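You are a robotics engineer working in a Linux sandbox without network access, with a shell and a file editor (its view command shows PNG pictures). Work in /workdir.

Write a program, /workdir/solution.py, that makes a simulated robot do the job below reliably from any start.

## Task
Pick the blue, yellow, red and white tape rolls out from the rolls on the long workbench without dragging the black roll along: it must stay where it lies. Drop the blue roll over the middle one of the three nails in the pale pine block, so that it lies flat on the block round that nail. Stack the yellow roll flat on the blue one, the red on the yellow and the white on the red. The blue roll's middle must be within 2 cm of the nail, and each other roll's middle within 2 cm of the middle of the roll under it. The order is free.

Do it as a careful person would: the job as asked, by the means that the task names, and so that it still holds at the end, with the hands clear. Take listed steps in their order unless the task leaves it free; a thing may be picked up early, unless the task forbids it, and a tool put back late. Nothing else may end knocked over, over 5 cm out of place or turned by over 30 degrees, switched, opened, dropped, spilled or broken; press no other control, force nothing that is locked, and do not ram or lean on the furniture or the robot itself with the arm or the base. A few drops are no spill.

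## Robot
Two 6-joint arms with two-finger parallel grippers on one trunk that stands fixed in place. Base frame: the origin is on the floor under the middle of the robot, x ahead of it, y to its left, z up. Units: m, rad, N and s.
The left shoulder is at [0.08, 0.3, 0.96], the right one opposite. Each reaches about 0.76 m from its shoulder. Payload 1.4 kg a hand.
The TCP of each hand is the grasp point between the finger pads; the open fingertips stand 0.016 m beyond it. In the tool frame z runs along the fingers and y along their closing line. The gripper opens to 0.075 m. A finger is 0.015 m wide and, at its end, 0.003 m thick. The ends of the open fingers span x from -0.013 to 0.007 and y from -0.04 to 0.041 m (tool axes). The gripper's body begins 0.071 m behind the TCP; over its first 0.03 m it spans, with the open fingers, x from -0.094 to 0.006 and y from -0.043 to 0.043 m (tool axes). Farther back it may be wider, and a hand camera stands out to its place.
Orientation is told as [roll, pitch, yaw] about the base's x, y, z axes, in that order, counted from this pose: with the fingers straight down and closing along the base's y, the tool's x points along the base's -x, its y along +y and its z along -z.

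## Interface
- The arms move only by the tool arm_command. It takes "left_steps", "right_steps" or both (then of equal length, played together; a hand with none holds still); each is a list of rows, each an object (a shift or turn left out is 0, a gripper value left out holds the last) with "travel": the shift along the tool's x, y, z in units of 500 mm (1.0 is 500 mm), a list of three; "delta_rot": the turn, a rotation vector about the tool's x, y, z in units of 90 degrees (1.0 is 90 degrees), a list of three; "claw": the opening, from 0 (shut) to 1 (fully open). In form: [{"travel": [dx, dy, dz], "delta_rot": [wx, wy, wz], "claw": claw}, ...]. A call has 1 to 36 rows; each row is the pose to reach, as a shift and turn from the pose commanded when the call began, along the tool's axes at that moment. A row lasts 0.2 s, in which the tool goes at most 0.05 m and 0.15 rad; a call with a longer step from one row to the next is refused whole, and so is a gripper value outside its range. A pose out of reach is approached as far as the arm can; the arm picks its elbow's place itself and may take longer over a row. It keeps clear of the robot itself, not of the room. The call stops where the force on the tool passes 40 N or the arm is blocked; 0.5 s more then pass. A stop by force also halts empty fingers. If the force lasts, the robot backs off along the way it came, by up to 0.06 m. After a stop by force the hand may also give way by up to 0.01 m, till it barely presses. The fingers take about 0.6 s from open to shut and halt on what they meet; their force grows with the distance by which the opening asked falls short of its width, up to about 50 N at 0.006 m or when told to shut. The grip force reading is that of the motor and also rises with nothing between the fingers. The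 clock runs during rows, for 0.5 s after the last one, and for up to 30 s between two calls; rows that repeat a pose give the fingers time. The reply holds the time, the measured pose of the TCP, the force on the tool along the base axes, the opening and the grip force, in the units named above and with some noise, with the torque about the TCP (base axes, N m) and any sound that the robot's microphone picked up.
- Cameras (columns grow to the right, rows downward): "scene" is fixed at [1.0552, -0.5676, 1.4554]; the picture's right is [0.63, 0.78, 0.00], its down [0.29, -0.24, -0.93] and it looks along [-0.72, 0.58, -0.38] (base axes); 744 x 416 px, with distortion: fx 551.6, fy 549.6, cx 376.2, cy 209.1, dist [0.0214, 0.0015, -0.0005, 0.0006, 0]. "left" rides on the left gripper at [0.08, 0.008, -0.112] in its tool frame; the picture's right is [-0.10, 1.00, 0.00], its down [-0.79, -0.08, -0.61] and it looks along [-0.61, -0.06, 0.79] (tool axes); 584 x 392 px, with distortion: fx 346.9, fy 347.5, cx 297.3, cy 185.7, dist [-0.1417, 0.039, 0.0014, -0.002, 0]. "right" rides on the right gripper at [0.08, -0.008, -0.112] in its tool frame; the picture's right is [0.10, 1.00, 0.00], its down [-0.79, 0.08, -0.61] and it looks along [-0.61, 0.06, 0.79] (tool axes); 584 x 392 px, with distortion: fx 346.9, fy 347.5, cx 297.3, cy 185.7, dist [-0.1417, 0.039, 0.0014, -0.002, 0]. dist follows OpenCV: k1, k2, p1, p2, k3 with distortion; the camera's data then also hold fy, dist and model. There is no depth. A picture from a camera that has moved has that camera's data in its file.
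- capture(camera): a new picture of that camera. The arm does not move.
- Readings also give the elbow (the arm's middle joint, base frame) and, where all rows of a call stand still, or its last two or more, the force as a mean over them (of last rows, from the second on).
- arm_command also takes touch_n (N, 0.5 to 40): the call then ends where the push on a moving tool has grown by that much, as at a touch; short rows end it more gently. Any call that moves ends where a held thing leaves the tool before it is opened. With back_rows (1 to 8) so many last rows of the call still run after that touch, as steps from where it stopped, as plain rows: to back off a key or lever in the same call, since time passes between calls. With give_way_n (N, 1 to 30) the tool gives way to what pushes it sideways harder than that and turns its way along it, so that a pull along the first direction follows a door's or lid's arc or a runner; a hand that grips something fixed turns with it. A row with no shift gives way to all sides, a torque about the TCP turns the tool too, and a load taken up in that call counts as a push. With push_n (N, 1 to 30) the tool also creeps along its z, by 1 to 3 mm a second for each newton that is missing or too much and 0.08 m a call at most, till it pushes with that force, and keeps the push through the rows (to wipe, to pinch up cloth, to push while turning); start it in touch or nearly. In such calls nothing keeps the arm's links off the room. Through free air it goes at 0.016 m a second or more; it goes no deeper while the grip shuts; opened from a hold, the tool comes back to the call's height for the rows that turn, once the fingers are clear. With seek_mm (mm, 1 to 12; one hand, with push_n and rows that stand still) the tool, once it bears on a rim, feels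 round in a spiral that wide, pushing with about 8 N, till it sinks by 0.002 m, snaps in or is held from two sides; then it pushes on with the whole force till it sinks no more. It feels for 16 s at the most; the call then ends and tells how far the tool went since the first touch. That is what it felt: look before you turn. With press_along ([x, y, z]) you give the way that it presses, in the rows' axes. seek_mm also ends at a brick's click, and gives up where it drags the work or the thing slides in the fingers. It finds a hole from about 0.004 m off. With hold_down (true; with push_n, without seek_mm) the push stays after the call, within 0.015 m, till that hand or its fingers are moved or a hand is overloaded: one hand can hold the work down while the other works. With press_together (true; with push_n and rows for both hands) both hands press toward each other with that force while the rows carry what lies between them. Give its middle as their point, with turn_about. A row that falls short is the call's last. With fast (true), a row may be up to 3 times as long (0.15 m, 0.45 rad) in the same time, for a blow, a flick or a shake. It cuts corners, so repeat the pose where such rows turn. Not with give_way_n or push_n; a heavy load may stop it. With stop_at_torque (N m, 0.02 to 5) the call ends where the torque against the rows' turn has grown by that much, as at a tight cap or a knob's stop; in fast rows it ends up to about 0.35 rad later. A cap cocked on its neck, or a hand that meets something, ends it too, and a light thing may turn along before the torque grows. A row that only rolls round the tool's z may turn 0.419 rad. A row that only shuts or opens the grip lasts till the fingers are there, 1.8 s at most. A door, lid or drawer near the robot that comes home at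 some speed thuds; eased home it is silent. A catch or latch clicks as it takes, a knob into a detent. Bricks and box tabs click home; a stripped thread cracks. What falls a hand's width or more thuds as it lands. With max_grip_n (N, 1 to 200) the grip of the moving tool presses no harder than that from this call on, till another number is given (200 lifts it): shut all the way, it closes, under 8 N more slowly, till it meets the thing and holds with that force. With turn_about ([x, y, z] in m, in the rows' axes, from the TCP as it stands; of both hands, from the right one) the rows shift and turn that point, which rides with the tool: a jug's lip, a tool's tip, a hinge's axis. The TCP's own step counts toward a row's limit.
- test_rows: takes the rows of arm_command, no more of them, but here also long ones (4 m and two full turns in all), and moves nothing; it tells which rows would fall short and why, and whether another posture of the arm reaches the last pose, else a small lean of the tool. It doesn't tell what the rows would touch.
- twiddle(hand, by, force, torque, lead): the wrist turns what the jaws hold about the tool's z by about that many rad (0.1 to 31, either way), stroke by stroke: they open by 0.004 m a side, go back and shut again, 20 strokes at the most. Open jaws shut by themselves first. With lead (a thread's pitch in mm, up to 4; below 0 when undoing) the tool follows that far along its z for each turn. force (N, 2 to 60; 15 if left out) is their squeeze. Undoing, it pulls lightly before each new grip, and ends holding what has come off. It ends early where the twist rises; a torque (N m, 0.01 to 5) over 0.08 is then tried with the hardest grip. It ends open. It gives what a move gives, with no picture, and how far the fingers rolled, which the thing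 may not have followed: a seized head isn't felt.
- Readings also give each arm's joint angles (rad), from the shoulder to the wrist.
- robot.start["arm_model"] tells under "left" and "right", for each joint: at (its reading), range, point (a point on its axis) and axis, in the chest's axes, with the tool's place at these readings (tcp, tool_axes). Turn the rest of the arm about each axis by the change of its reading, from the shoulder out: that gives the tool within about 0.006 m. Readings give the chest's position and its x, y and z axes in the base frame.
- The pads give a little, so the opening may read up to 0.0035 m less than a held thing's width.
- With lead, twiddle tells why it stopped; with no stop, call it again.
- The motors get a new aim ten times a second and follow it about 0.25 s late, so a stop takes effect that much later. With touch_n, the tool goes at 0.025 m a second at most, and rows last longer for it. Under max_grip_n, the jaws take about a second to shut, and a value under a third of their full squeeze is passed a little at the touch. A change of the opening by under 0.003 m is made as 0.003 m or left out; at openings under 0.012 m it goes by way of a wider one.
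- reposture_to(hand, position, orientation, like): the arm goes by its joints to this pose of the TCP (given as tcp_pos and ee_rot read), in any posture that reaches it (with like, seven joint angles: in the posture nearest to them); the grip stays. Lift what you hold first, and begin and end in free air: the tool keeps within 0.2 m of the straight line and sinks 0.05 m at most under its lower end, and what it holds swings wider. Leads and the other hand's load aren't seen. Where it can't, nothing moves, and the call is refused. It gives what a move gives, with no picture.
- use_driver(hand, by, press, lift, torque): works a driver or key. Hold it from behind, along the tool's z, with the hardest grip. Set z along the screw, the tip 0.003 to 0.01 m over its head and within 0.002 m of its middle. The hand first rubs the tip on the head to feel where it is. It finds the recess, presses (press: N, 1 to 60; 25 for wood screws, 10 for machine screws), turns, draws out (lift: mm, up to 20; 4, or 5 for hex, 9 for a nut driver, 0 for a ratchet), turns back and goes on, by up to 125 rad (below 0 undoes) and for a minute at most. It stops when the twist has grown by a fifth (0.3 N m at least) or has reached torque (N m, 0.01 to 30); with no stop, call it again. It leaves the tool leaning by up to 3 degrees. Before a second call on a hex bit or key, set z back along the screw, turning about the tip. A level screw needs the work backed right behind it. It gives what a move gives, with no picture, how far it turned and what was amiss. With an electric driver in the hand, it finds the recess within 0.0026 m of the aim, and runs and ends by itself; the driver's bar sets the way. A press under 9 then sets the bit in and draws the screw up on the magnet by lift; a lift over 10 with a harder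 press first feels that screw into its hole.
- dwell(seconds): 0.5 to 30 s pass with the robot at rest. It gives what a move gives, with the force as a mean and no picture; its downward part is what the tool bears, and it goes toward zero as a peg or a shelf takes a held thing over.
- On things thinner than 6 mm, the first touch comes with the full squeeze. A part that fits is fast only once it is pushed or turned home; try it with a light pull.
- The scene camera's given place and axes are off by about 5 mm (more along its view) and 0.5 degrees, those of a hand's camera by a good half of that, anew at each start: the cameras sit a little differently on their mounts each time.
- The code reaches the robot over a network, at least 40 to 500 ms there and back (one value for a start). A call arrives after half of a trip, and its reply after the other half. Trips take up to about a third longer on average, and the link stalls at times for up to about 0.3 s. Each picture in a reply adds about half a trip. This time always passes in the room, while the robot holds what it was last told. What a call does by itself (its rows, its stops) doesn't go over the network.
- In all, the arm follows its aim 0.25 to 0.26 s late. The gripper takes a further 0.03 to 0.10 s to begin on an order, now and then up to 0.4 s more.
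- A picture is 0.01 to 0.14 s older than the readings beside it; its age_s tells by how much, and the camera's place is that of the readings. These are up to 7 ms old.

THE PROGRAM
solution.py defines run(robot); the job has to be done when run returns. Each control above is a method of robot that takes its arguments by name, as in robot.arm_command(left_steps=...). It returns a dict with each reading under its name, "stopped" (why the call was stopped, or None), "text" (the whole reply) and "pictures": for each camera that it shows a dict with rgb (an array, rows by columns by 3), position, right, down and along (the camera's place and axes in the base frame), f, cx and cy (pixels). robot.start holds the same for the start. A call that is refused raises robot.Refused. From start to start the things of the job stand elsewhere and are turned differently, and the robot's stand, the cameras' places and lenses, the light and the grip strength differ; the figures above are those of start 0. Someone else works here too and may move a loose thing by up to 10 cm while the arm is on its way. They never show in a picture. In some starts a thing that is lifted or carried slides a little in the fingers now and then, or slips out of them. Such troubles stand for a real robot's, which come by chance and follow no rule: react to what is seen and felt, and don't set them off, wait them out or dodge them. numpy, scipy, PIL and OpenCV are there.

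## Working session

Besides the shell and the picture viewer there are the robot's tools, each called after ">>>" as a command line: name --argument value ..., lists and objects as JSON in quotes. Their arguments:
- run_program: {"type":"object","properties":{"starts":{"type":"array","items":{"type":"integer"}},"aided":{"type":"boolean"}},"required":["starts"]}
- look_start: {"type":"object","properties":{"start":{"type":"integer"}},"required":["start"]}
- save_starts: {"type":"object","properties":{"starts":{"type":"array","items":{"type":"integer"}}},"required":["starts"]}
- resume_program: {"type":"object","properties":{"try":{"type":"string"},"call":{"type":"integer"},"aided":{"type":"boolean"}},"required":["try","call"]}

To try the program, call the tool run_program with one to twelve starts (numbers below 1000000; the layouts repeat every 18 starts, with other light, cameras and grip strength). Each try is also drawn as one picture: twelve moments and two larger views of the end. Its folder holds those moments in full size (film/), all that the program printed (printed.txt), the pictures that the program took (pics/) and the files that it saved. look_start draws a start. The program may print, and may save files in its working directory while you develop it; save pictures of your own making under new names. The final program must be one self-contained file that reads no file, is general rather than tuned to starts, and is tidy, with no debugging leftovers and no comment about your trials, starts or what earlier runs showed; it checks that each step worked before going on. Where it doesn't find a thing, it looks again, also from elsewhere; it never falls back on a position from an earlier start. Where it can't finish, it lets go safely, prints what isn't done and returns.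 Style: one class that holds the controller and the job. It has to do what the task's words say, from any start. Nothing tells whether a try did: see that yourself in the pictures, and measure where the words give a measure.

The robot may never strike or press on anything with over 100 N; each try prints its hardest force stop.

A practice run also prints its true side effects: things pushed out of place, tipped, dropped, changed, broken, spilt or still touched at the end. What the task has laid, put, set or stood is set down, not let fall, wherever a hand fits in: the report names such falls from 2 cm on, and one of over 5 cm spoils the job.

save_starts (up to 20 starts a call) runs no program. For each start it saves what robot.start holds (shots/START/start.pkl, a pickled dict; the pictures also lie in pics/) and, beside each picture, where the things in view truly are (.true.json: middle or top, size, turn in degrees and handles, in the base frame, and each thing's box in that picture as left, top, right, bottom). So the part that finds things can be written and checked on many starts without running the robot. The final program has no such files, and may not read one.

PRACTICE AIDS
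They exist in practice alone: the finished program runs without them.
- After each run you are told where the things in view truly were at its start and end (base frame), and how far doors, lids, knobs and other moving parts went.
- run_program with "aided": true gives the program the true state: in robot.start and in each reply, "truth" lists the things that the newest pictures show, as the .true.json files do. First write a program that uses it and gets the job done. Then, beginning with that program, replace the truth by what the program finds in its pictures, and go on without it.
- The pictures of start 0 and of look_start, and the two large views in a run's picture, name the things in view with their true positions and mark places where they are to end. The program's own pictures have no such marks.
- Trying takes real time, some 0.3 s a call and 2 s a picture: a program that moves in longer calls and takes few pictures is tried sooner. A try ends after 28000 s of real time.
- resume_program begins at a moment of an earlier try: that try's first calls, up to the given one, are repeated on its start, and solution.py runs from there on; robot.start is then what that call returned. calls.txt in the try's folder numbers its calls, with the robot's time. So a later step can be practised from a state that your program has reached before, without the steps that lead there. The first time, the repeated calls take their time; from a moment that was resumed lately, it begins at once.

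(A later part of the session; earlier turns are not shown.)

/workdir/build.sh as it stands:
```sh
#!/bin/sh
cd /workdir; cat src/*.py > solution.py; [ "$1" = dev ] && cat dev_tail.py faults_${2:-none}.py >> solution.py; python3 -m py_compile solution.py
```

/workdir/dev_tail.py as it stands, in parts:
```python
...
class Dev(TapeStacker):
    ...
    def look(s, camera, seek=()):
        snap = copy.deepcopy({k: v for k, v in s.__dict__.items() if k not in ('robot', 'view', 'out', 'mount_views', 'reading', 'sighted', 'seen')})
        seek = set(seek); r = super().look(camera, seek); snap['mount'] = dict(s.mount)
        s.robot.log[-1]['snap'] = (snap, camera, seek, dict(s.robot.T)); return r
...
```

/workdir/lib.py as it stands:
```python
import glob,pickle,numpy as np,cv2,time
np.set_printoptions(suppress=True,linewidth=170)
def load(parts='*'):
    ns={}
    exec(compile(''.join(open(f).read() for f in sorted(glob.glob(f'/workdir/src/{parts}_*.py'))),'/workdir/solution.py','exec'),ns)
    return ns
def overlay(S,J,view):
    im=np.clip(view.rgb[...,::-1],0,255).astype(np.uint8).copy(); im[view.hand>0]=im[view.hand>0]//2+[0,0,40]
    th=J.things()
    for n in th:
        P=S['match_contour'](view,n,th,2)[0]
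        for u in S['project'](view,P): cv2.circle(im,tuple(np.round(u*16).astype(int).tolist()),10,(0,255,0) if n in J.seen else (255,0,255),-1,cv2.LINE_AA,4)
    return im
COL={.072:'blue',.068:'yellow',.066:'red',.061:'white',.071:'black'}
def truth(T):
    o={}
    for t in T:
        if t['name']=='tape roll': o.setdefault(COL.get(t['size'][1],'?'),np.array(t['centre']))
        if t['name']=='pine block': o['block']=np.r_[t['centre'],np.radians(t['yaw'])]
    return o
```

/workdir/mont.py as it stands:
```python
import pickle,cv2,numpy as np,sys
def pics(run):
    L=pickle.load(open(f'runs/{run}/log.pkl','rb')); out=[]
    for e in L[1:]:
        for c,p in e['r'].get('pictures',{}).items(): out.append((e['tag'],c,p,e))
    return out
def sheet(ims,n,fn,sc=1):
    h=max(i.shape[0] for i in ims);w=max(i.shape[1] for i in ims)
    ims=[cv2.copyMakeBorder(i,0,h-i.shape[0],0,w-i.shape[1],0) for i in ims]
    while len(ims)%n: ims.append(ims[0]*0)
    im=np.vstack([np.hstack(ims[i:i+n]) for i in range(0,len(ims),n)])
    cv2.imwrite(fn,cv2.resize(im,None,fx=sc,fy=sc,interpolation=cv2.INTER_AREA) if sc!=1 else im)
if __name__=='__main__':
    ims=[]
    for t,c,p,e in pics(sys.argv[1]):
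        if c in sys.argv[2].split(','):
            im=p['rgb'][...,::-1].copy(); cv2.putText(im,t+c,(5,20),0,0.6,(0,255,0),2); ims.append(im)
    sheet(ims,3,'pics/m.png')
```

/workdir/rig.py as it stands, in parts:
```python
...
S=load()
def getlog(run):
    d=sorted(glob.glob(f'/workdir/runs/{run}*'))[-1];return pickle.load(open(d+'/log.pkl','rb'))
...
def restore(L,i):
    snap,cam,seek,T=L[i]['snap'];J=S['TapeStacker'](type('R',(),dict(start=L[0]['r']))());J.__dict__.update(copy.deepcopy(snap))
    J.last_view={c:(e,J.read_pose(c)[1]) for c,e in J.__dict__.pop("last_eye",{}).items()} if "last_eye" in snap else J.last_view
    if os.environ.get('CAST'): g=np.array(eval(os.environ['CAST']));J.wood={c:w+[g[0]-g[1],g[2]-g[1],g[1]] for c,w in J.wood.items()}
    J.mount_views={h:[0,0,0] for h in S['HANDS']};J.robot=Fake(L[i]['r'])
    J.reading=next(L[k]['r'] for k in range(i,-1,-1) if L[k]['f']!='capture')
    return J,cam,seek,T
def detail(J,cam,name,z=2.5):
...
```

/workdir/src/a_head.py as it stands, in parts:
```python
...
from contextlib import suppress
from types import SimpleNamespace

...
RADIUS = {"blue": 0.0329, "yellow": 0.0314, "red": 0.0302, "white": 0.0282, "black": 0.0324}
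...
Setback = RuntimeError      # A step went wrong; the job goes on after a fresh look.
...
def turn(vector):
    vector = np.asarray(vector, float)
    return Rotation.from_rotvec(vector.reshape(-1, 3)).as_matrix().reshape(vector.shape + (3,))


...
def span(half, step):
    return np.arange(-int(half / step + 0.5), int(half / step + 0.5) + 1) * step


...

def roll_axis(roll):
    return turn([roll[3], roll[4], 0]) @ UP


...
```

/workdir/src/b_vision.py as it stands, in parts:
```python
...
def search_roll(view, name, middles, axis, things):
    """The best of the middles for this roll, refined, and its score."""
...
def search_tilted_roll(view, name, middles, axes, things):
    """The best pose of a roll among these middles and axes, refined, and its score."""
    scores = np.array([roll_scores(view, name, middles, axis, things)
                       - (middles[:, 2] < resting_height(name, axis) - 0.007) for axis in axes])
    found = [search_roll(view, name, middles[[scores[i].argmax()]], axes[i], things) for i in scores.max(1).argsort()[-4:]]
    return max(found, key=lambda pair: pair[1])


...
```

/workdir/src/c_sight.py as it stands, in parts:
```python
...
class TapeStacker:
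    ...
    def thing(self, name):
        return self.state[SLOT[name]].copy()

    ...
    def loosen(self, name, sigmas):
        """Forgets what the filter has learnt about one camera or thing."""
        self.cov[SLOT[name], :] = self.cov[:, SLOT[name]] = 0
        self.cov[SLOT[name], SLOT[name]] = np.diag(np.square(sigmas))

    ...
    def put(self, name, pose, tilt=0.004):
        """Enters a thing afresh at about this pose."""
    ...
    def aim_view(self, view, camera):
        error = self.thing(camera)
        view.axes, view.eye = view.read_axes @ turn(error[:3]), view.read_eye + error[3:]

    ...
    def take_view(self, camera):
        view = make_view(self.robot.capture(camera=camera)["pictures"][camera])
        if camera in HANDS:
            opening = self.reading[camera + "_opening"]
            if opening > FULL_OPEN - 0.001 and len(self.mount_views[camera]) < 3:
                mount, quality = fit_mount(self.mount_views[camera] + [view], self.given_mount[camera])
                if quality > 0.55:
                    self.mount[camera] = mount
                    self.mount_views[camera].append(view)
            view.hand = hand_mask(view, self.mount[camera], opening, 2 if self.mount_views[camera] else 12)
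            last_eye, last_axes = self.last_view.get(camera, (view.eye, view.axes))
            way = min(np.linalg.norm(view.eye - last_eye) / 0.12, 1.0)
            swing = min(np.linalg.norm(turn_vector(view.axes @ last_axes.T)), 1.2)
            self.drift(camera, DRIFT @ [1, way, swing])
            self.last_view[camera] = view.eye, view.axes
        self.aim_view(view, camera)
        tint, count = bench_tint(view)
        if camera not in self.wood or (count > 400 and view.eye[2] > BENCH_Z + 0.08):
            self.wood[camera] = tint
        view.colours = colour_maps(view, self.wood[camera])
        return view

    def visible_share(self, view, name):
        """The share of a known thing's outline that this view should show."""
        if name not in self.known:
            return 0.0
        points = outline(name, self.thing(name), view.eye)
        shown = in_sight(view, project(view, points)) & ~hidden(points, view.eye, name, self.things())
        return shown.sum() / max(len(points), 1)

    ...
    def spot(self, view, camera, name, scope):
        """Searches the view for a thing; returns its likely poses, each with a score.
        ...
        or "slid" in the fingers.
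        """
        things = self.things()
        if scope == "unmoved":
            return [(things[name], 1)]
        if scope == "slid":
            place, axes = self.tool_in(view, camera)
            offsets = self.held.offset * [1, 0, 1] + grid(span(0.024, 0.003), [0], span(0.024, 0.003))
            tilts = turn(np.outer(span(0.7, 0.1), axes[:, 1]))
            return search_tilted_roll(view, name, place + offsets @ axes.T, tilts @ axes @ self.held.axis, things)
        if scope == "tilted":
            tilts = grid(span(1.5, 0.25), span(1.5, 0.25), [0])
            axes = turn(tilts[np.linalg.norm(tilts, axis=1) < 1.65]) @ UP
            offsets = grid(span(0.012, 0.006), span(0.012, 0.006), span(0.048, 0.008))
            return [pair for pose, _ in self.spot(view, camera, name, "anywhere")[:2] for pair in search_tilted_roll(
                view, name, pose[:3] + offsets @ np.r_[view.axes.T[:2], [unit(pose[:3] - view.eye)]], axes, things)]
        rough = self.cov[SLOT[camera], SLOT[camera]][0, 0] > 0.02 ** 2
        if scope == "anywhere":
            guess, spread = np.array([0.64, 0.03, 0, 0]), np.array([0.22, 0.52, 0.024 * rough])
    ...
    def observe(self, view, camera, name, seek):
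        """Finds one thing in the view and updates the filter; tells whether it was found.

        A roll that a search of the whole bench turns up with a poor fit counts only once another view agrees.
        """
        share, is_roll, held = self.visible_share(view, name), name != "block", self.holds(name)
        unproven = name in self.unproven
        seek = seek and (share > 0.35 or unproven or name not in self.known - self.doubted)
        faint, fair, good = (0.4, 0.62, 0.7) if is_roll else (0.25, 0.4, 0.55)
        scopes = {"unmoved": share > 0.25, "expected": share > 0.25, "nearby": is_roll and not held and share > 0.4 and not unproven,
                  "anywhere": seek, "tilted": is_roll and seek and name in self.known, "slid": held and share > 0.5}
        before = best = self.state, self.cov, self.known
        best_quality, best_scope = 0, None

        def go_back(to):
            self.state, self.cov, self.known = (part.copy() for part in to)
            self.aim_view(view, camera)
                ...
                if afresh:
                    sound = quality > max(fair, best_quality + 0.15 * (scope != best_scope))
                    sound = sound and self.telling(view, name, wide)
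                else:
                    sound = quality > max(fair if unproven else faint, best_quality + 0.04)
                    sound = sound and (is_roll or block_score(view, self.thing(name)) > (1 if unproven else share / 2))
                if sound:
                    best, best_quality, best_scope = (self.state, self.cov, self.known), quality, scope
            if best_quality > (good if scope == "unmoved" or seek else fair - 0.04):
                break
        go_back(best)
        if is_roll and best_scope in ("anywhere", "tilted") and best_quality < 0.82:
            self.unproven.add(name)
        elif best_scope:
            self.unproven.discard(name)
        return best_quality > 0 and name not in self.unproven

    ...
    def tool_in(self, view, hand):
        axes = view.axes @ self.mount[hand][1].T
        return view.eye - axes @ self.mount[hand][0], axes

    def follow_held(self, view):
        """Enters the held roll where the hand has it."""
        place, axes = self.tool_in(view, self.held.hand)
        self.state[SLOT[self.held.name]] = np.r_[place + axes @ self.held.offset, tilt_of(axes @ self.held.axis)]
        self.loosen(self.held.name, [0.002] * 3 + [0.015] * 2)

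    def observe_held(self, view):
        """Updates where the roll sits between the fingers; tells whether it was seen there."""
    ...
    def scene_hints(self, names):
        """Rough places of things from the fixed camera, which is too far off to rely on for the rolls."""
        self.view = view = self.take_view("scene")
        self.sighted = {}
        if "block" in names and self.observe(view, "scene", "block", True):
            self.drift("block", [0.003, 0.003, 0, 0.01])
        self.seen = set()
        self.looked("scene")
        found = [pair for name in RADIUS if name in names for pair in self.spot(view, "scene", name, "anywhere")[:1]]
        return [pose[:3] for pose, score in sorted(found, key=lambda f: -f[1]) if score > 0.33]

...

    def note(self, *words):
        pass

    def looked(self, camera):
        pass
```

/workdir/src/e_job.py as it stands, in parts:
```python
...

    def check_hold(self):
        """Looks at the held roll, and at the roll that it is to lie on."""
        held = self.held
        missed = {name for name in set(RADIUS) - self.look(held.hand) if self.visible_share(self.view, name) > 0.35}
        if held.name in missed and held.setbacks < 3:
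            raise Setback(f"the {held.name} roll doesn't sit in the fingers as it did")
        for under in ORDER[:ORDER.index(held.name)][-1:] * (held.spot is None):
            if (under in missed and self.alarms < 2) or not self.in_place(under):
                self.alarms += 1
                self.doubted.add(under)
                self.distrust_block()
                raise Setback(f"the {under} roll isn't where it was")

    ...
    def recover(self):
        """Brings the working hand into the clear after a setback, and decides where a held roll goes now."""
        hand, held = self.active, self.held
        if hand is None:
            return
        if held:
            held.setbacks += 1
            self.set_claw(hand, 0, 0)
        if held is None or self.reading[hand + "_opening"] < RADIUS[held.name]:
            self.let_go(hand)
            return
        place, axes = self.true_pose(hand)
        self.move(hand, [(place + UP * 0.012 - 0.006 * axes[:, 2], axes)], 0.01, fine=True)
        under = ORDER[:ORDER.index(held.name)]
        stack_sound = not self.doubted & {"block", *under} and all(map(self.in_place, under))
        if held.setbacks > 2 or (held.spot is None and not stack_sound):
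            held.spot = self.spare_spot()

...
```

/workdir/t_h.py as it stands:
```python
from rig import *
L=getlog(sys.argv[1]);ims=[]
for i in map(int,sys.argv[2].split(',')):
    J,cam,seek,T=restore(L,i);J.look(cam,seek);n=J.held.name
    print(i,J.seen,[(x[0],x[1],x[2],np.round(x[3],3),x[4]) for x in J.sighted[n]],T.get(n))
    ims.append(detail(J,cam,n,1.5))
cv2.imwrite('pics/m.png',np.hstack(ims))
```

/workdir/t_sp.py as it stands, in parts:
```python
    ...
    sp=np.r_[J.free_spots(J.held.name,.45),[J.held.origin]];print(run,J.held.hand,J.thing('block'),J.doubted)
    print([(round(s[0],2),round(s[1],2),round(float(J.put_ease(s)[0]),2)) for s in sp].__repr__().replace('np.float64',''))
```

```bash
cd /workdir; sed -n 260,290p src/b_vision.py; cat > t_h2.py <<'E'
from rig import *
L=getlog(sys.argv[1]);ims=[]
for i in map(int,sys.argv[2].split(',')):
    J,cam,seek,T=restore(L,i);n=J.held.name
    fit=J.fit
    def f(view,camera,name,middle):
        q=fit(view,camera,name,middle)
        if name==n:
            keep=J.view;J.view=view;ims.append(detail(J,cam,n,2));J.view=keep;print(q,J.thing(n));last[0]=view
        return q
    last=[0];J.fit=f;J.look(cam,seek)
v=last[0];m=cv2.resize(np.dstack([v.colours['blue'],v.colours['yellow'],v.colours['red']])*255,(600,400)).astype(np.uint8)
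cv2.imwrite('pics/m.png',np.hstack([ims[-1],m]))
print(v.rgb[150:215:4,330].astype(int))
E
python3 t_h2.py 023_start516 98
```

```text
    rim(near, RADIUS[name] - BEVEL, -half, (1, -1), BEVEL)
    rim(far if height > half else near, RADIUS[name] - BEVEL, half, (1, 1), BEVEL)
    if height - half > 0.12 * np.linalg.norm(flat):
        rim(np.arange(24) * np.pi / 12, BORE[name], ROLL_H / 2, (-1, 0), 0)
    for angle in (-edge, edge):
        radial = np.cos(angle) * front + np.sin(angle) * side
        points = roll[:3] + RADIUS[name] * radial + np.outer(np.linspace(-0.85, 0.85, 12) * half, axis)
        parts.append((points, np.tile(axis, (12, 1)), np.tile(radial, (12, 1))))
    return [np.vstack(column) for column in zip(*parts)]


def outline(name, thing, eye):
    return (block_edges(thing, eye) if name == "block" else roll_contour(name, thing, eye))[0]


def best_offsets(strength, offsets, reach):
    """Where each profile peaks, favouring the expected place, and how far that peak is trusted."""
    index = (strength * np.exp(-0.5 * (offsets / reach) ** 2)).argmax(1)
    peak = np.take_along_axis(strength, index[:, None], 1)[:, 0]
    return offsets[index], np.clip(peak, 0, 1) * (np.abs(offsets[index]) < reach - 0.1)


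def hidden(points, eye, name, things):
    return np.logical_or.reduce([behind(points, eye, other, things[other]) for other in things if other != name])


def contour_profiles(view, name, things, offsets, zoom):
    """The visible samples of a thing: points, image normals, weights, and their edge strength at each offset.

    The offsets count in pixels that are zoom times as large as the picture's.
0.36262813511662473 [ 0.56712494 -0.11826655  1.05463139  0.00019373 -0.00018724]
0.3698909962666295 [ 0.56764539 -0.11864877  1.058733    0.00283779  0.00107591]
0.38779494015224597 [ 0.56755461 -0.11857006  1.05980957 -0.03072713 -0.04392666]
[[211  66  39]
 [241  82  70]
 [250  96  90]
 [248  93  86]
 [248  88  83]
 [247  87  80]
 [246  85  79]
 [243  84  78]
 [242  84  78]
 [238  82  75]
 [233  80  74]
 [232  81  74]
 [227  79  73]
 [225  78  72]
 [133  67  61]
 [ 55  40  27]
 [ 55  33  15]]
```

View /workdir/pics/m.png

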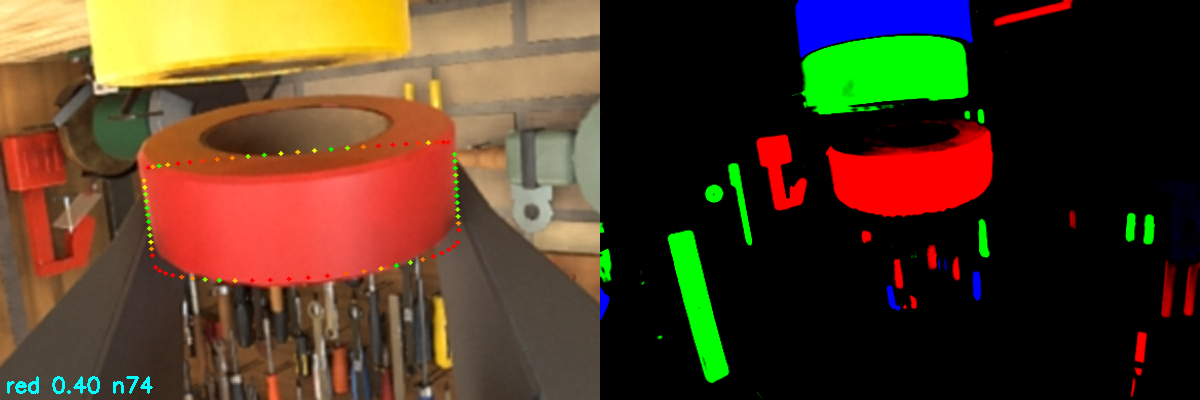

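```bash
cd /workdir; python3 - <<'E'
def sub(f,a,b):
    s=open(f).read(); assert s.count(a)==1,(f,a,s.count(a)); open(f,'w').write(s.replace(a,b))
sub('src/c_sight.py','''            tilts = turn(np.outer(span(0.7, 0.1), axes[:, 1]))
            return search_tilted_roll(view, name, place + offsets @ axes.T, tilts @ axes @ self.held.axis, things)
''','''            tilts = turn(np.outer(span(0.72, 0.12), axes[:, 1])) @ axes @ self.held.axis
            return [pair for axis in tilts for pair in search_roll(view, name, place + offsets @ axes.T, axis, things)]
''')
E
./build.sh dev none; time python3 t_h.py 023_start516 98,102,110 | sed 's/np.float64//g' | cut -c1-60,2000-; python3 t_h.py 022_start554 205 | sed 's/np.float64//g' | tr ')' '\n' | grep -v "^$" | paste -sd' ' | fold -w 200 | head -20; python3 t_h.py 023_start516 98,102,110 >/dev/null; cat t_track.py
```

```text
98 {'blue', 'red', 'yellow'} [('u', 1, (1.0), array([ 0.568,
102 {'red', 'yellow'} [('u', 1, (1.0), array([ 0.569, -0.117
110 {'black', 'white', 'red'} [('u', 1, (1.0), array([0.553,
205 {'red', 'white'} [('u', 1, (1.0 , array([0.568, 0.032, 1.071, 0.008, 0.012] , (0.2541819363457054 , ('e', (0.57 , (1.0 , array([0.567, 0.031, 1.061, 0.008, 0.012] , (0.29008941632329677 , ('s', (0
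.39 , (1.0 , array([ 0.561,  0.033,  1.073, -0.328, -0.625] , (0.2847179547615493 , ('s', (0.46 , (1.0 , array([ 0.559,  0.036,  1.073, -0.272, -0.519] , (0.3219997833564612 , ('s', (0.45 , (1.0 , arr
ay([ 0.563,  0.034,  1.07 , -0.216, -0.412] , (0.39737662201669466 , ('s', (0.54 , (1.0 , array([ 0.566,  0.031,  1.066, -0.16 , -0.306] , (0.8894876253548295 , ('s', (0.57 , (1.0 , array([ 0.564,  0.
032,  1.065, -0.104, -0.2  ] , (0.8836269488721176 , ('s', (0.7 , (1.0 , array([ 0.564,  0.032,  1.065, -0.048, -0.094] , (0.876275800087592 , ('s', (0.59 , (1.0 , array([0.568, 0.03 , 1.059, 0.008, 0
.012] , (0.41411091670589245 , ('s', (0.61 , (1.0 , array([0.566, 0.031, 1.06 , 0.064, 0.118] , (0.8367600604602102 , ('s', (0.48 , (1.0 , array([0.562, 0.035, 1.062, 0.12 , 0.224] , (0.35340625239959
36 , ('s', (0.45 , (1.0 , array([0.562, 0.034, 1.064, 0.176, 0.331] , (0.48979166811168673 , ('s', (0.43 , (1.0 , array([0.56 , 0.036, 1.062, 0.232, 0.437] , (0.32867045071103446 , ('s', (0.27 , (1.0 
, array([0.567, 0.032, 1.049, 0.287, 0.543] , (0.24891328584639508 , ('s', (0.27 , (1.0 , array([0.566, 0.033, 1.047, 0.343, 0.649] , (0.22377680146377515 ] [  0.559   0.026   1.065 130.      9.   ]
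from rig import *
import sys
# per run: jumps in the believed place of each roll that were not caused by carrying
for d in sorted(glob.glob('runs/'+sys.argv[1]+'_start*')):
    L=pickle.load(open(d+'/log.pkl','rb'));last={};out=[]
    for i,e in enumerate(L):
        if 'dbg' not in e or 'snap' not in e: continue
        held=e['snap'][0]['held'];th=e['dbg']['things']
        for n in S['THINGS']:
            if n not in th: continue
            if n in last and np.linalg.norm(th[n][:3]-last[n])>.02 and not (held and held.name==n) and n not in e['snap'][0]['doubted']-{'black'}-set(e['snap'][2]): out.append(f"{i}:{n}{np.round(last[n],3)}>{np.round(th[n][:3],3)}")
            last[n]=th[n][:3]
    print(d[5:],*out)
real	0m2.100s
user	0m2.188s
sys	0m0.129s
```

View /workdir/pics/m.png

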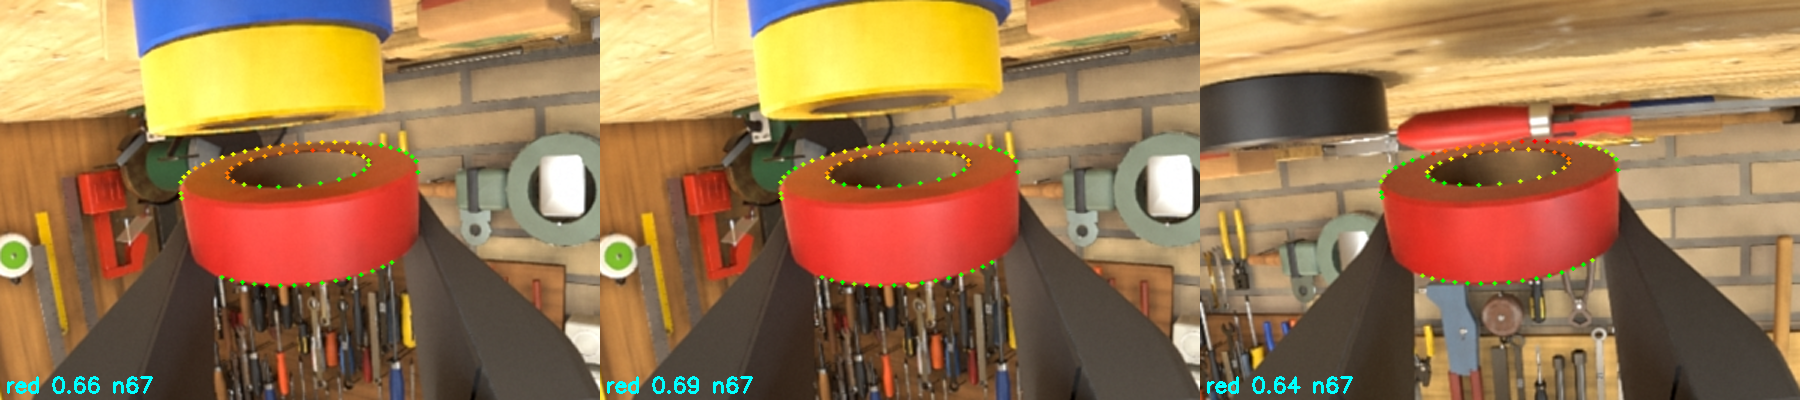

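```bash
cd /workdir; nproc; cat > t_slide.py <<'E'
from rig import *
from multiprocessing import Pool
def one(d):
    L=pickle.load(open(d+'/log.pkl','rb'));rng=np.random.default_rng(len(L));out=[]
    for i,e in enumerate(L):
        if 'snap' not in e or e['snap'][1]=='scene' or not e['snap'][0]['held'] or rng.random()<.5: continue
        def go(p):
            J,cam,seek,T=restore(L,i)
            for k,v in dict(unproven=set(),alarms=0).items(): J.__dict__.setdefault(k,v)
            h=J.held
            if p is not None:
                h.offset=h.offset+[p[0],0,p[1]];h.axis=S['turn']([0,p[2],0])@h.axis
            v=J.view=J.take_view(cam);J.sighted={};ok=J.observe_held(v);return ok,h.offset,h.axis,J.visible_share(v,h.name),h.name
        a=go(None)
        if not a[0] or a[3]<.6: continue
        p=rng.normal(0,[.005,.005,.18]);b=go(p)
        out.append((d[5:],i,a[4],b[0],np.linalg.norm(a[1]-b[1])*1e3,np.degrees(np.arccos(np.clip(abs(a[2]@b[2]),0,1))),np.round(p,3),round(a[3],2)))
    return out
with Pool(4) as P: R=sum(P.map(one,sorted(glob.glob('runs/'+sys.argv[1]+'_start*'))),[])
print(len(R),'missed',sum(not r[3] for r in R),'good',sum(r[3] and r[4]<3 and r[5]<4 for r in R))
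for r in R:
    if not(r[3] and r[4]<3 and r[5]<4): print(r[0],r[1],r[2],r[3],'%.1fmm %.1fdeg'%r[4:6],r[6],r[7])
E
OMP_NUM_THREADS=1 python3 t_slide.py '01[46]'
```

```text
2
215 missed 9 good 187
014_start10031 55 yellow False 5.5mm 0.3deg [-0.002 -0.005  0.012] 0.72
014_start10031 58 yellow False 4.7mm 0.8deg [ 0.004  0.002 -0.011] 0.72
014_start10031 153 white True 3.4mm 10.5deg [-0.001 -0.001  0.186] 0.72
014_start11010 59 yellow True 1.5mm 4.5deg [-0.006  0.001  0.106] 0.7
014_start250000 103 red False 8.4mm 4.3deg [-0.008  0.005  0.062] 0.61
014_start250000 129 white True 9.3mm 2.5deg [-0.009  0.013  0.044] 0.68
014_start54321 47 yellow True 2.0mm 4.4deg [0.006 0.    0.083] 0.68
014_start6006 54 yellow True 3.0mm 7.7deg [ 0.002 -0.005 -0.15 ] 0.66
014_start7007 121 white True 2.6mm 6.8deg [0.006 0.005 0.132] 0.72
014_start7007 142 white True 8.7mm 2.0deg [-0.005 -0.004  0.133] 0.73
014_start8116 54 yellow True 2.6mm 6.1deg [-0.003  0.003  0.107] 0.68
014_start8116 77 red True 1.8mm 4.5deg [ 0.002  0.001 -0.069] 0.68
014_start99999 35 blue True 5.9mm 1.1deg [-0.008  0.005 -0.011] 0.68
016_start41 73 red True 1.5mm 4.2deg [-0.001  0.001  0.075] 0.74
016_start41 78 red True 1.8mm 4.8deg [-0.006 -0.003  0.097] 0.74
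016_start41 146 white True 10.2mm 5.7deg [ 0.002 -0.005 -0.306] 0.73
016_start42 98 red True 2.2mm 7.4deg [ 0.    -0.001  0.139] 0.7
016_start42 100 red True 6.5mm 6.1deg [-0.007  0.004 -0.128] 0.69
016_start42 123 white False 3.7mm 8.7deg [ 0.002  0.003 -0.147] 0.66
016_start42 125 white False 7.5mm 18.8deg [-0.005 -0.006 -0.332] 0.68
016_start42 127 white False 9.4mm 6.2deg [ 0.009  0.001 -0.11 ] 0.68
016_start43 123 red True 6.2mm 1.4deg [-0.009  0.008  0.029] 0.66
016_start44 121 white False 7.2mm 19.2deg [-0.005 -0.006 -0.332] 0.62
016_start44 123 white False 9.4mm 6.4deg [ 0.009  0.001 -0.11 ] 0.62
016_start47 83 yellow True 3.3mm 14.5deg [0.005 0.002 0.258] 0.64
016_start48 46 blue True 5.4mm 2.4deg [-0.003  0.003  0.076] 0.69
016_start48 111 red True 3.8mm 1.4deg [-0.001  0.01  -0.037] 0.7
016_start48 206 white False 4.8mm 17.8deg [0.005 0.    0.314] 0.79
```

```bash
cd /workdir; cat > t_slide2.py <<'E'
from rig import *
from multiprocessing import Pool
# collects, for nominal and perturbed beliefs, every candidate's quality and error
def one(d):
    L=pickle.load(open(d+'/log.pkl','rb'));rng=np.random.default_rng(len(L));out=[]
    for i,e in enumerate(L):
        if 'snap' not in e or e['snap'][1]=='scene' or not e['snap'][0]['held'] or rng.random()<.5: continue
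        def go(p,ref=None):
            J,cam,seek,T=restore(L,i)
            for k,v in dict(unproven=set(),alarms=0).items(): J.__dict__.setdefault(k,v)
            h=J.held
            if p is not None:
                h.offset=h.offset+[p[0],0,p[1]];h.axis=S['turn']([0,p[2],0])@h.axis
            v=J.view=J.take_view(cam);J.sighted={}
            if ref is None:
                ok=J.observe_held(v);return ok,h.offset,h.axis,J.visible_share(v,h.name),h.name
            J.follow_held(v);J.loosen(cam,[1e-5]*6)
            u=S['SimpleNamespace'](**{**vars(v),'hand':np.zeros_like(v.hand)});u.colours=S['colour_maps'](u,J.wood[cam])
            st,cov=J.state.copy(),J.cov.copy();res=[]
            for scope in ('unmoved','expected','slid'):
                J.state,J.cov=st.copy(),cov.copy();J.aim_view(u,cam)
                for pose,score in J.spot(u,cam,h.name,scope):
                    J.state,J.cov=st.copy(),cov.copy();J.aim_view(u,cam)
                    if scope=='slid': J.put(h.name,pose,.1)
                    q=J.fit(u,cam,h.name,pose[:3]);pl,ax=J.tool_in(u,cam);r=J.thing(h.name)
                    res.append((scope[0],score,q,np.linalg.norm((r[:3]-pl)@ax-ref[1])*1e3,np.degrees(np.arccos(np.clip(abs(S['roll_axis'](r)@ax@ref[2]),0,1)))))
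            return res
        a=go(None)
        if not a[0] or a[3]<.6: continue
        p=rng.normal(0,[.005,.005,.18]);out.append((d[5:],i,a[4],go(None,a),go(p,a),p))
    return out
with Pool(2) as P: R=sum(P.map(one,sorted(glob.glob('runs/'+sys.argv[1]+'_start*'))),[])
pickle.dump(R,open('slide.pkl','wb'))
E
OMP_NUM_THREADS=1 python3 t_slide2.py '01[46]'; cat > t_slide3.py <<'E'
import pickle,numpy as np
R=pickle.load(open('slide.pkl','rb'))
def pick(res,fair,margin,brk):
    bq,b,bs=0,None,None
    for sc in 'ues':
        for c in res:
            if c[0]!=sc: continue
            if sc=='s': ok=c[1]>.22 and c[2]>max(fair,bq+margin*(bs!='s'))
            else: ok=c[1]>.4 and c[2]>max(.4,bq+.04)
            if ok: bq,b,bs=c[2],c,sc
        if bq>(.7 if sc=='u' else brk): break
    return b
for fair,margin,brk in ((.62,.15,.58),(.5,.15,.58),(.5,.15,.7),(.45,.1,.7),(.5,.1,.7),(.5,.07,.7),(.45,.07,.7)):
    o=[]
    for k in (3,4):
        B=[pick(r[k],fair,margin,brk) for r in R]
        o.append((sum(b is None for b in B),sum(b is not None and (b[3]>3 or b[4]>4) for b in B),sum(b is not None and (b[3]>6 or b[4]>8) for b in B)))
    print(fair,margin,brk,len(R),'nominal miss/off/bad',o[0],'slid',o[1])
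E
python3 t_slide3.py
```

```text
0.62 0.15 0.58 215 nominal miss/off/bad (0, np.int64(0), np.int64(0)) slid (9, np.int64(19), np.int64(7))
0.5 0.15 0.58 215 nominal miss/off/bad (0, np.int64(0), np.int64(0)) slid (4, np.int64(21), np.int64(9))
0.5 0.15 0.7 215 nominal miss/off/bad (0, np.int64(0), np.int64(0)) slid (4, np.int64(15), np.int64(7))
0.45 0.1 0.7 215 nominal miss/off/bad (0, np.int64(0), np.int64(0)) slid (3, np.int64(13), np.int64(7))
0.5 0.1 0.7 215 nominal miss/off/bad (0, np.int64(0), np.int64(0)) slid (4, np.int64(12), np.int64(6))
0.5 0.07 0.7 215 nominal miss/off/bad (0, np.int64(0), np.int64(0)) slid (4, np.int64(13), np.int64(7))
0.45 0.07 0.7 215 nominal miss/off/bad (0, np.int64(0), np.int64(0)) slid (3, np.int64(14), np.int64(8))
```

```bash
cd /workdir; python3 - <<'E'
def sub(f,a,b):
    s=open(f).read(); assert s.count(a)==1,(f,a,s.count(a)); open(f,'w').write(s.replace(a,b))
sub('src/c_sight.py','(0.4, 0.62, 0.7) if is_roll','(0.4, 0.5 if held else 0.62, 0.7) if is_roll')
sub('src/c_sight.py','(good if scope == "unmoved" or seek else fair - 0.04)','(good if scope == "unmoved" or seek or held else fair - 0.04)')
sub('src/e_job.py','''        held = self.held
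        missed = {''','''        held = self.held
        if not self.grips_roll():
            raise Setback(f"the {held.name} roll has slipped out of the fingers")
        missed = {''')
sub('src/e_job.py','''    def check_hold(self):
''','''    def grips_roll(self):
        return self.held is not None and self.reading[self.held.hand + "_opening"] > RADIUS[self.held.name]

    def check_hold(self):
''')
sub('src/e_job.py','''        if held is None or self.reading[hand + "_opening"] < RADIUS[held.name]:
''','''        if not self.grips_roll():
''')
E
for d in runs/015_* runs/021_*; do echo "$d: $(grep -v '^calls' $d/printed.txt | tr '\n' ';' | sed 's/Setback: the left arm was stopped: //g;s/Setback: the right arm was stopped: //g' | cut -c1-420)"; done
```

```text
runs/015_start101: INJECT slip blue 0.23;INJECTED slip;Setback: the blue roll doesn't sit in the fingers as it did;INJECT slip white 0.23;INJECTED slip;Done: the four rolls are stacked round the middle nail.;
runs/015_start102: INJECT slip blue 0.15;INJECTED slip;Not done, as no hand has the room and the reach to move the blue roll.  Rolls not in their place: blue, yellow, red, white.;
runs/015_start103: INJECT slip yellow 0.62;INJECTED slip;INJECT slip white 0.3;INJECTED slip;Done: the four rolls are stacked round the middle nail.;
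runs/015_start104: INJECT slip blue 0.1;INJECTED slip;INJECT slip yellow 0.18;INJECTED slip;INJECT slip red 0.76;INJECTED slip;Not done, as no hand has the room and the reach to move the red roll.  Rolls not in their place: red, white.;
runs/015_start105: INJECT slip yellow 0.86;INJECTED slip;INJECT slip red 0.91;INJECTED slip;Done: the four rolls are stacked round the middle nail.;
runs/015_start106: INJECT slip yellow 0.72;INJECTED slip;Not done, as these can't be found: yellow.  Rolls not in their place: yellow, red, white.;
runs/015_start8116: INJECT slip blue 0.98;INJECTED slip;INJECT slip yellow 0.28;INJECTED slip;Done: the four rolls are stacked round the middle nail.;
runs/015_start9010: INJECT slip blue 0.78;INJECTED slip;INJECT slip yellow 0.61;INJECTED slip;INJECT slip red 0.88;INJECTED slip;INJECT slip white 0.17;INJECTED slip;Done: the four rolls are stacked round the middle nail.;
runs/021_start101: FAULTS [('moved', 'blue', 0.012, np.float64(0.051)), ('moved', 'red', -0.02, np.float64(-0.054)), ('slide', 'white', 0.003, -0.08)];INJECT ('moved', 'blue', 0.012, np.float64(0.051));INJECT ('moved', 'red', -0.02, np.float64(-0.054));Setback: the red one has moved;INJECT ('slide', 'white', 0.003, -0.08);Done: the four rolls are stacked round the middle nail.;
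runs/021_start504: FAULTS [('moved', 'blue', -0.016, np.float64(0.051)), ('slide', 'red', 0.002, -0.16), ('slide', 'white', 0.001, 0.16)];INJECT ('moved', 'blue', -0.016, np.float64(0.051));Setback: the yellow roll doesn't sit in the fingers as it did;Setback: the yellow roll doesn't sit in the fingers as it did;Setback: the yellow roll doesn't sit in the fingers as it did;INJECT ('slide', 'red', 0.002, -0.16);INJECT ('slide', 'white',
runs/021_start509: FAULTS [('moved', 'yellow', -0.021, np.float64(0.069)), ('slide', 'red', 0.003, -0.25), ('block', 'white', np.float64(-0.017), np.float64(0.032))];INJECT ('moved', 'yellow', -0.021, np.float64(0.069));Setback: the yellow roll isn't where it was;INJECT ('slide', 'red', 0.003, -0.25);INJECT ('block', 'white', np.float64(-0.017), np.float64(0.032));Setback: the red roll isn't where it was;held back;held back;held back;h
runs/021_start513: FAULTS [('moved', 'blue', -0.004, np.float64(0.087)), ('slide', 'yellow', 0.002, 0.23), ('slide', 'red', 0.007, 0.17), ('slide', 'white', 0.005, 0.07)];INJECT ('moved', 'blue', -0.004, np.float64(0.087));Setback: the blue roll isn't where it was;INJECT ('slide', 'yellow', 0.002, 0.23);INJECT ('slide', 'red', 0.007, 0.17);INJECT ('slide', 'white', 0.005, 0.07);Done: the four rolls are stacked round the middle nail.;
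runs/021_start523: FAULTS [('block', 'yellow', np.float64(-0.012), np.float64(-0.06)), ('block', 'red', np.float64(-0.016), np.float64(-0.058)), ('moved', 'white', 0.021, np.float64(-0.05))];INJECT ('block', 'yellow', np.float64(-0.012), np.float64(-0.06));Setback: the blue roll isn't where it was;held back;held back;held back;held back;held back;held back;held back;held back;held back;held back;held back;held back;held back;held back;
runs/021_start541: FAULTS [('slide', 'blue', 0.001, -0.09), ('moved', 'yellow', -0.018, np.float64(-0.078)), ('block', 'red', np.float64(-0.018), np.float64(-0.028)), ('block', 'white', np.float64(0.016), np.float64(0.008))];INJECT ('slide', 'blue', 0.001, -0.09);INJECT ('moved', 'yellow', -0.018, np.float64(-0.078));Setback: the yellow one has moved;INJECT ('block', 'red', np.float64(-0.018), np.float64(-0.028));Setback: the yellow ro
runs/021_start550: FAULTS [('moved', 'blue', -0.045, np.float64(0.084)), ('slide', 'yellow', 0.003, 0.05), ('block', 'red', np.float64(-0.016), np.float64(0.001)), ('slide', 'white', 0.002, 0.07)];INJECT ('moved', 'blue', -0.045, np.float64(0.084));Setback: the blue roll isn't where it was;INJECT ('slide', 'yellow', 0.003, 0.05);INJECT ('block', 'red', np.float64(-0.016), np.float64(0.001));INJECT ('slide', 'white', 0.002, 0.07);Done: 
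runs/021_start562: FAULTS [('block', 'yellow', np.float64(-0.006), np.float64(-0.013)), ('slide', 'red', 0.006, -0.22)];INJECT ('block', 'yellow', np.float64(-0.006), np.float64(-0.013));INJECT ('slide', 'red', 0.006, -0.22);Done: the four rolls are stacked round the middle nail.;
```

```bash
cd /workdir; for s in 102 104 106; do d=runs/015_start$s; python3 - <<E
from rig import *
L=pickle.load(open('$d/log.pkl','rb'))
T=[e['snap'][3] for e in L if 'snap' in e][-1]
print('$s',{k:np.round(v,3).tolist() for k,v in T.items()})
E
grep -E "\] plan" $d/notes.txt | tail -2; done; ls runs/015_start102/film | head -20; python3 - <<'E'
import cv2,glob,numpy as np
ims=[cv2.imread(sorted(glob.glob(f'/workdir/runs/015_start{s}/film/*'))[-1]) for s in (102,104,106)]
print([i.shape for i in ims])
cv2.imwrite('/workdir/pics/m.png',np.hstack([cv2.resize(i,(640,int(640*i.shape[0]/i.shape[1]))) for i in ims]))
E
```

```text
102 {'blue': [0.573, 0.02, 0.957, 163.0, 39.0], 'block': [0.562, -0.111, 0.96, 119.0, 0.0], 'yellow': [0.556, 0.08, 0.958, -179.0, 0.0], 'red': [0.605, 0.066, 0.939, -179.0, 0.0], 'white': [0.549, 0.056, 0.939, -179.0, 0.0], 'black': [0.57, 0.13, 0.939, -180.0, 0.0]}
[12] plan blue right [58. 37.] None 0.97 0.0
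104 {'blue': [0.561, 0.026, 0.999, 155.0, 0.0], 'block': [0.554, 0.028, 0.96, -32.0, 0.0], 'yellow': [0.564, 0.025, 1.018, 126.0, 0.0], 'red': [0.662, 0.364, 0.939, 42.0, 0.0], 'white': [0.547, 0.206, 0.939, -178.0, 0.0], 'black': [0.568, 0.284, 0.939, -173.0, 0.0]}
[75] plan yellow left [58. 13.] None 0.94 0.0
[98] plan red left [ 50. -24.] None 0.81 0.04
106 {'blue': [0.61, -0.163, 0.999, 163.0, 0.0], 'block': [0.612, -0.161, 0.96, -123.0, 0.0], 'yellow': [0.975, -1.184, 0.009, 87.0, 180.0], 'red': [0.654, 0.015, 0.939, -180.0, 0.0], 'white': [0.599, 0.005, 0.939, -180.0, 0.0], 'black': [0.62, 0.08, 0.939, 180.0, 0.0]}
[12] plan blue right [58. 32.] None 0.97 0.0
[38] plan yellow right [55. 41.] None 0.96 0.0
00_0s.png
01_5s.png
02_12s.png
03_18s.png
04_23s.png
05_23s.png
06_23s.png
07_29s.png
08_35s.png
09_41s.png
10_50s.png
11_50s.png
[(400, 640, 3), (400, 640, 3), (400, 640, 3)]
```

View /workdir/pics/m.png

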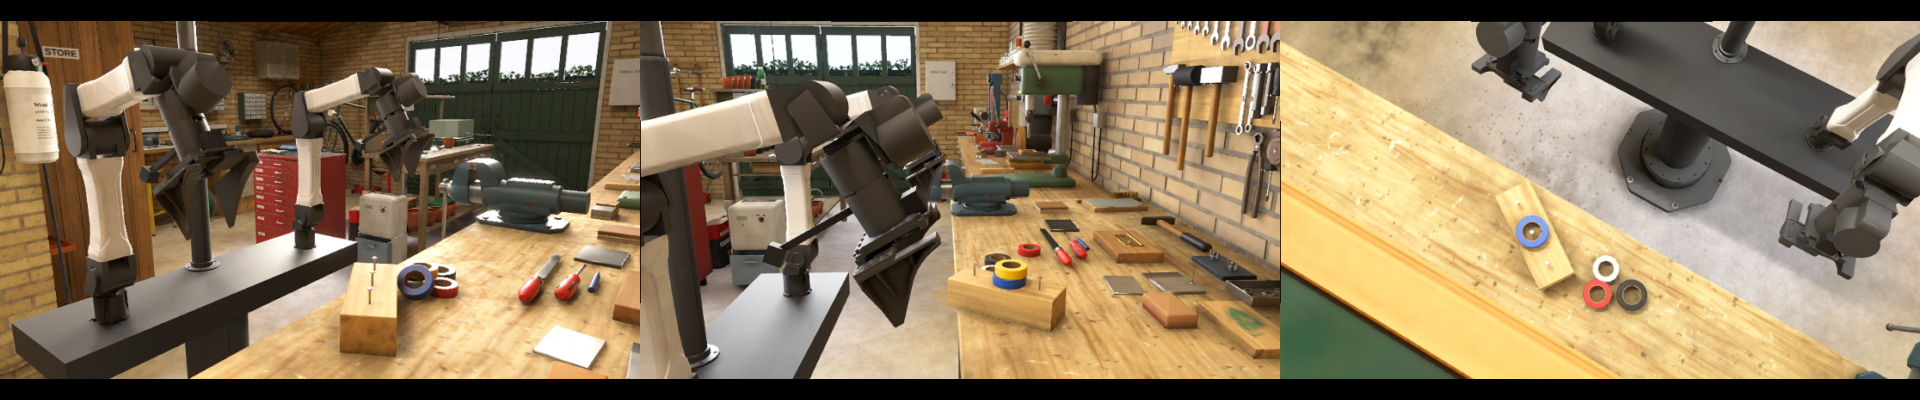

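```bash
cd /workdir; python3 - <<'E'
import re,glob
s=open('src/c_sight.py').read()
a='''
    def note(self, *words):
        pass

    def looked(self, camera):
        pass
'''
assert a in s
s=s.replace(a,'''  # dev
    def note(self, *words):  # dev
        pass  # dev
  # dev
    def looked(self, camera):  # dev
        pass  # dev
''')
s=s.replace('''        self.view = view = self.take_view("scene")
''','''        view = self.take_view("scene")
        self.view = view  # dev
''')
open('src/c_sight.py','w').write(s)
for f in glob.glob('src/*.py'):
    L=open(f).read().split('\n')
    L=[l+'  # dev' if re.search(r'self\.(note|looked)\(|self\.sighted|self\.seen\b',l) and not l.endswith('# dev') else l for l in L]
    open(f,'w').write('\n'.join(L))
open('build.sh','w').write('''#!/bin/sh
cd /workdir
if [ "$1" = dev ]; then cat src/*.py dev_tail.py faults_${2:-none}.py > solution.py; else cat src/*.py | grep -v '# dev$' > solution.py; fi
python3 -m py_compile solution.py
''')
E
./build.sh; wc -l solution.py; awk 'length>120{print FILENAME":"FNR": "length": "$0}' src/*.py | grep -v '# dev$'; python3 -m pyflakes solution.py 2>&1 | head; python3 -m pycodestyle --max-line-length=120 solution.py 2>&1 | head -5
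```

```text
1493 solution.py
src/b_vision.py:379: 121:         error += np.linalg.solve(prior + jacobian.T * weights @ jacobian, jacobian.T @ (weights * found) - prior @ error)
src/b_zplan.py:31: 126:     camera = np.r_[grid([0.02, 0.04, 0.06], [0], [-0.112], [0.012]), grid([0.08], [-0.008, 0.008], [-0.112], [CAMERA_RADIUS])]
src/c_sight.py:81: 135:         self.state += self.cov @ jacobian.T @ np.linalg.solve(jacobian @ self.cov @ jacobian.T + noise, middle - prior[SLOT[name]][:3])
src/c_sight.py:88: 125:             jacobian = state_jacobian(view, camera, name, things[name], points, pixel_gradient(view, points, normals) / zoom)
src/c_sight.py:90: 122:             self.state += np.linalg.solve(matrix, information @ (prior - self.state) + jacobian.T @ (weights * found) / 4)
src/c_sight.py:154: 122:         scores = weights @ np.take_along_axis(strength, index, 1) - 1.5 * (shifts @ np.linalg.inv(spread) * shifts).sum(1)
src/c_sight.py:206: 133:         scopes = {"unmoved": share > 0.25, "expected": share > 0.25, "nearby": is_roll and not held and share > 0.4 and not unproven,
src/c_sight.py:320: 139:         if score > max(here_score + 0.25, 0.8) and np.linalg.norm(np.r_[there[:2] - block[:2], 0.1 * np.sin(there[3] - block[3])]) > 0.012:
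src/d_motion.py:122: 129:         slack = np.minimum(self.slack(hand, places, frames), np.linalg.norm((places - self.base[hand])[..., :2], axis=-1) - 0.24)
src/e_job.py:7: 122:                 for hand in sorted(HANDS, key=lambda h: np.linalg.norm(target - self.base[h]) - 0.1 * (h == self.active)):
src/e_job.py:43: 131:             seen |= self.look_at(hand, np.array([min(middle[0], 0.6) - 0.03, middle[1], BENCH_Z + 0.02]), 0.38, set(THINGS) - seen)
python3.13: No module named pyflakes
python3.13: No module named pycodestyle
```

```bash
cd /workdir; sed -n '/^def pixel_gradient/,$p' src/b_vision.py
```

```text
def pixel_gradient(view, points, normals):
    """How far each point's image moves along its normal when the point moves along x, y and z."""
    moved = project(view, points[:, None] + 1e-5 * np.eye(3)) - project(view, points)[:, None]
    return (moved * normals[:, None]).sum(-1) / 1e-5


def camera_jacobian(view, points, gradient):
    return np.c_[-np.cross(points - view.eye, gradient) @ view.axes, -gradient]


def state_jacobian(view, camera, name, thing, points, gradient):
    """The gradient of each point's measure with respect to the whole filter state."""
    jacobian = np.zeros((len(points), STATE_SIZE))
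    jacobian[:, SLOT[camera]] = camera_jacobian(view, points, gradient)
    if name == "block":
        spins = UP[None]
    else:
        tilt = np.r_[thing[3:], 0]
        spins = turn_vector(turn(tilt + 1e-5 * np.eye(3)[:2]) @ turn(-tilt)) / 1e-5
    jacobian[:, SLOT[name]] = np.c_[gradient, np.cross(points - thing[:3], gradient) @ spins.T]
    return jacobian


def finger_points(points, opening, side):
    return (points + [0, opening / 2, 0]) * [1, side, 1]


def fit_mount(views, given):
    """The camera's true pose on its hand, from the outline of the open fingers in these views."""
    parts = [along(finger_points(FINGER_OUTLINE, FULL_OPEN, side)[::side], 0.002) for side in (-1, 1)]
    points, directions = np.vstack([p for p, _ in parts]), np.vstack([d for _, d in parts])
    view = SimpleNamespace(**{**vars(views[0]), "eye": given[0], "axes": given[1]})
    pixels, normals = image_normals(view, points, directions)
    tips = project(view, np.array([[0, -0.04, 0], [0, 0.04, 0]]))
    if (normals * (pixels - tips[(points[:, 1] > 0).astype(int)])).sum() < 0:
        directions = -directions
    pale = np.mean([v.pale for v in views], 0)
    prior = np.diag(1 / np.array([0.005] * 3 + [0.003] * 3) ** 2)
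    error = np.zeros(6)
    for reach in (18, 14, 10, 7, 5, 3, 2, 2):
        pixels, normals = image_normals(view, points, directions)
        offsets = span(reach, 0.25)
        rise = profiles(pale, pixels, normals, offsets + 0.75) - profiles(pale, pixels, normals, offsets - 0.75)
        found, weights = best_offsets(rise / 10, offsets, reach)
        weights /= 1 + (found / (0.3 * reach)) ** 2
        jacobian = camera_jacobian(view, points, pixel_gradient(view, points, normals))
        error += np.linalg.solve(prior + jacobian.T * weights @ jacobian, jacobian.T @ (weights * found) - prior @ error)
        view.eye, view.axes = given[0] + error[3:], given[1] @ turn(error[:3])
    return (view.eye, view.axes), weights.mean()


def hand_mask(view, mount, opening, margin):
    """The pixels that the camera's own gripper covers."""
    local = SimpleNamespace(**{**vars(view), "eye": mount[0], "axes": mount[1]})
    shapes = [finger_points(np.r_[FINGER_OUTLINE, FINGER_ROOT], opening, side) for side in (-1, 1)]
    shapes.append(np.array([[0.006, -0.064, -0.062], [0.006, 0.064, -0.062], [0, 0.064, -0.1], [0, -0.064, -0.1]]))
    mask = np.zeros_like(view.hand)
    for shape in shapes:
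        cv2.fillPoly(mask, [np.round(project(local, along(np.r_[shape, shape[:1]], 0.003)[0])).astype(np.int32)], 1)
    return cv2.dilate(mask, cv2.getStructuringElement(cv2.MORPH_ELLIPSE, (2 * margin + 1,) * 2))
```

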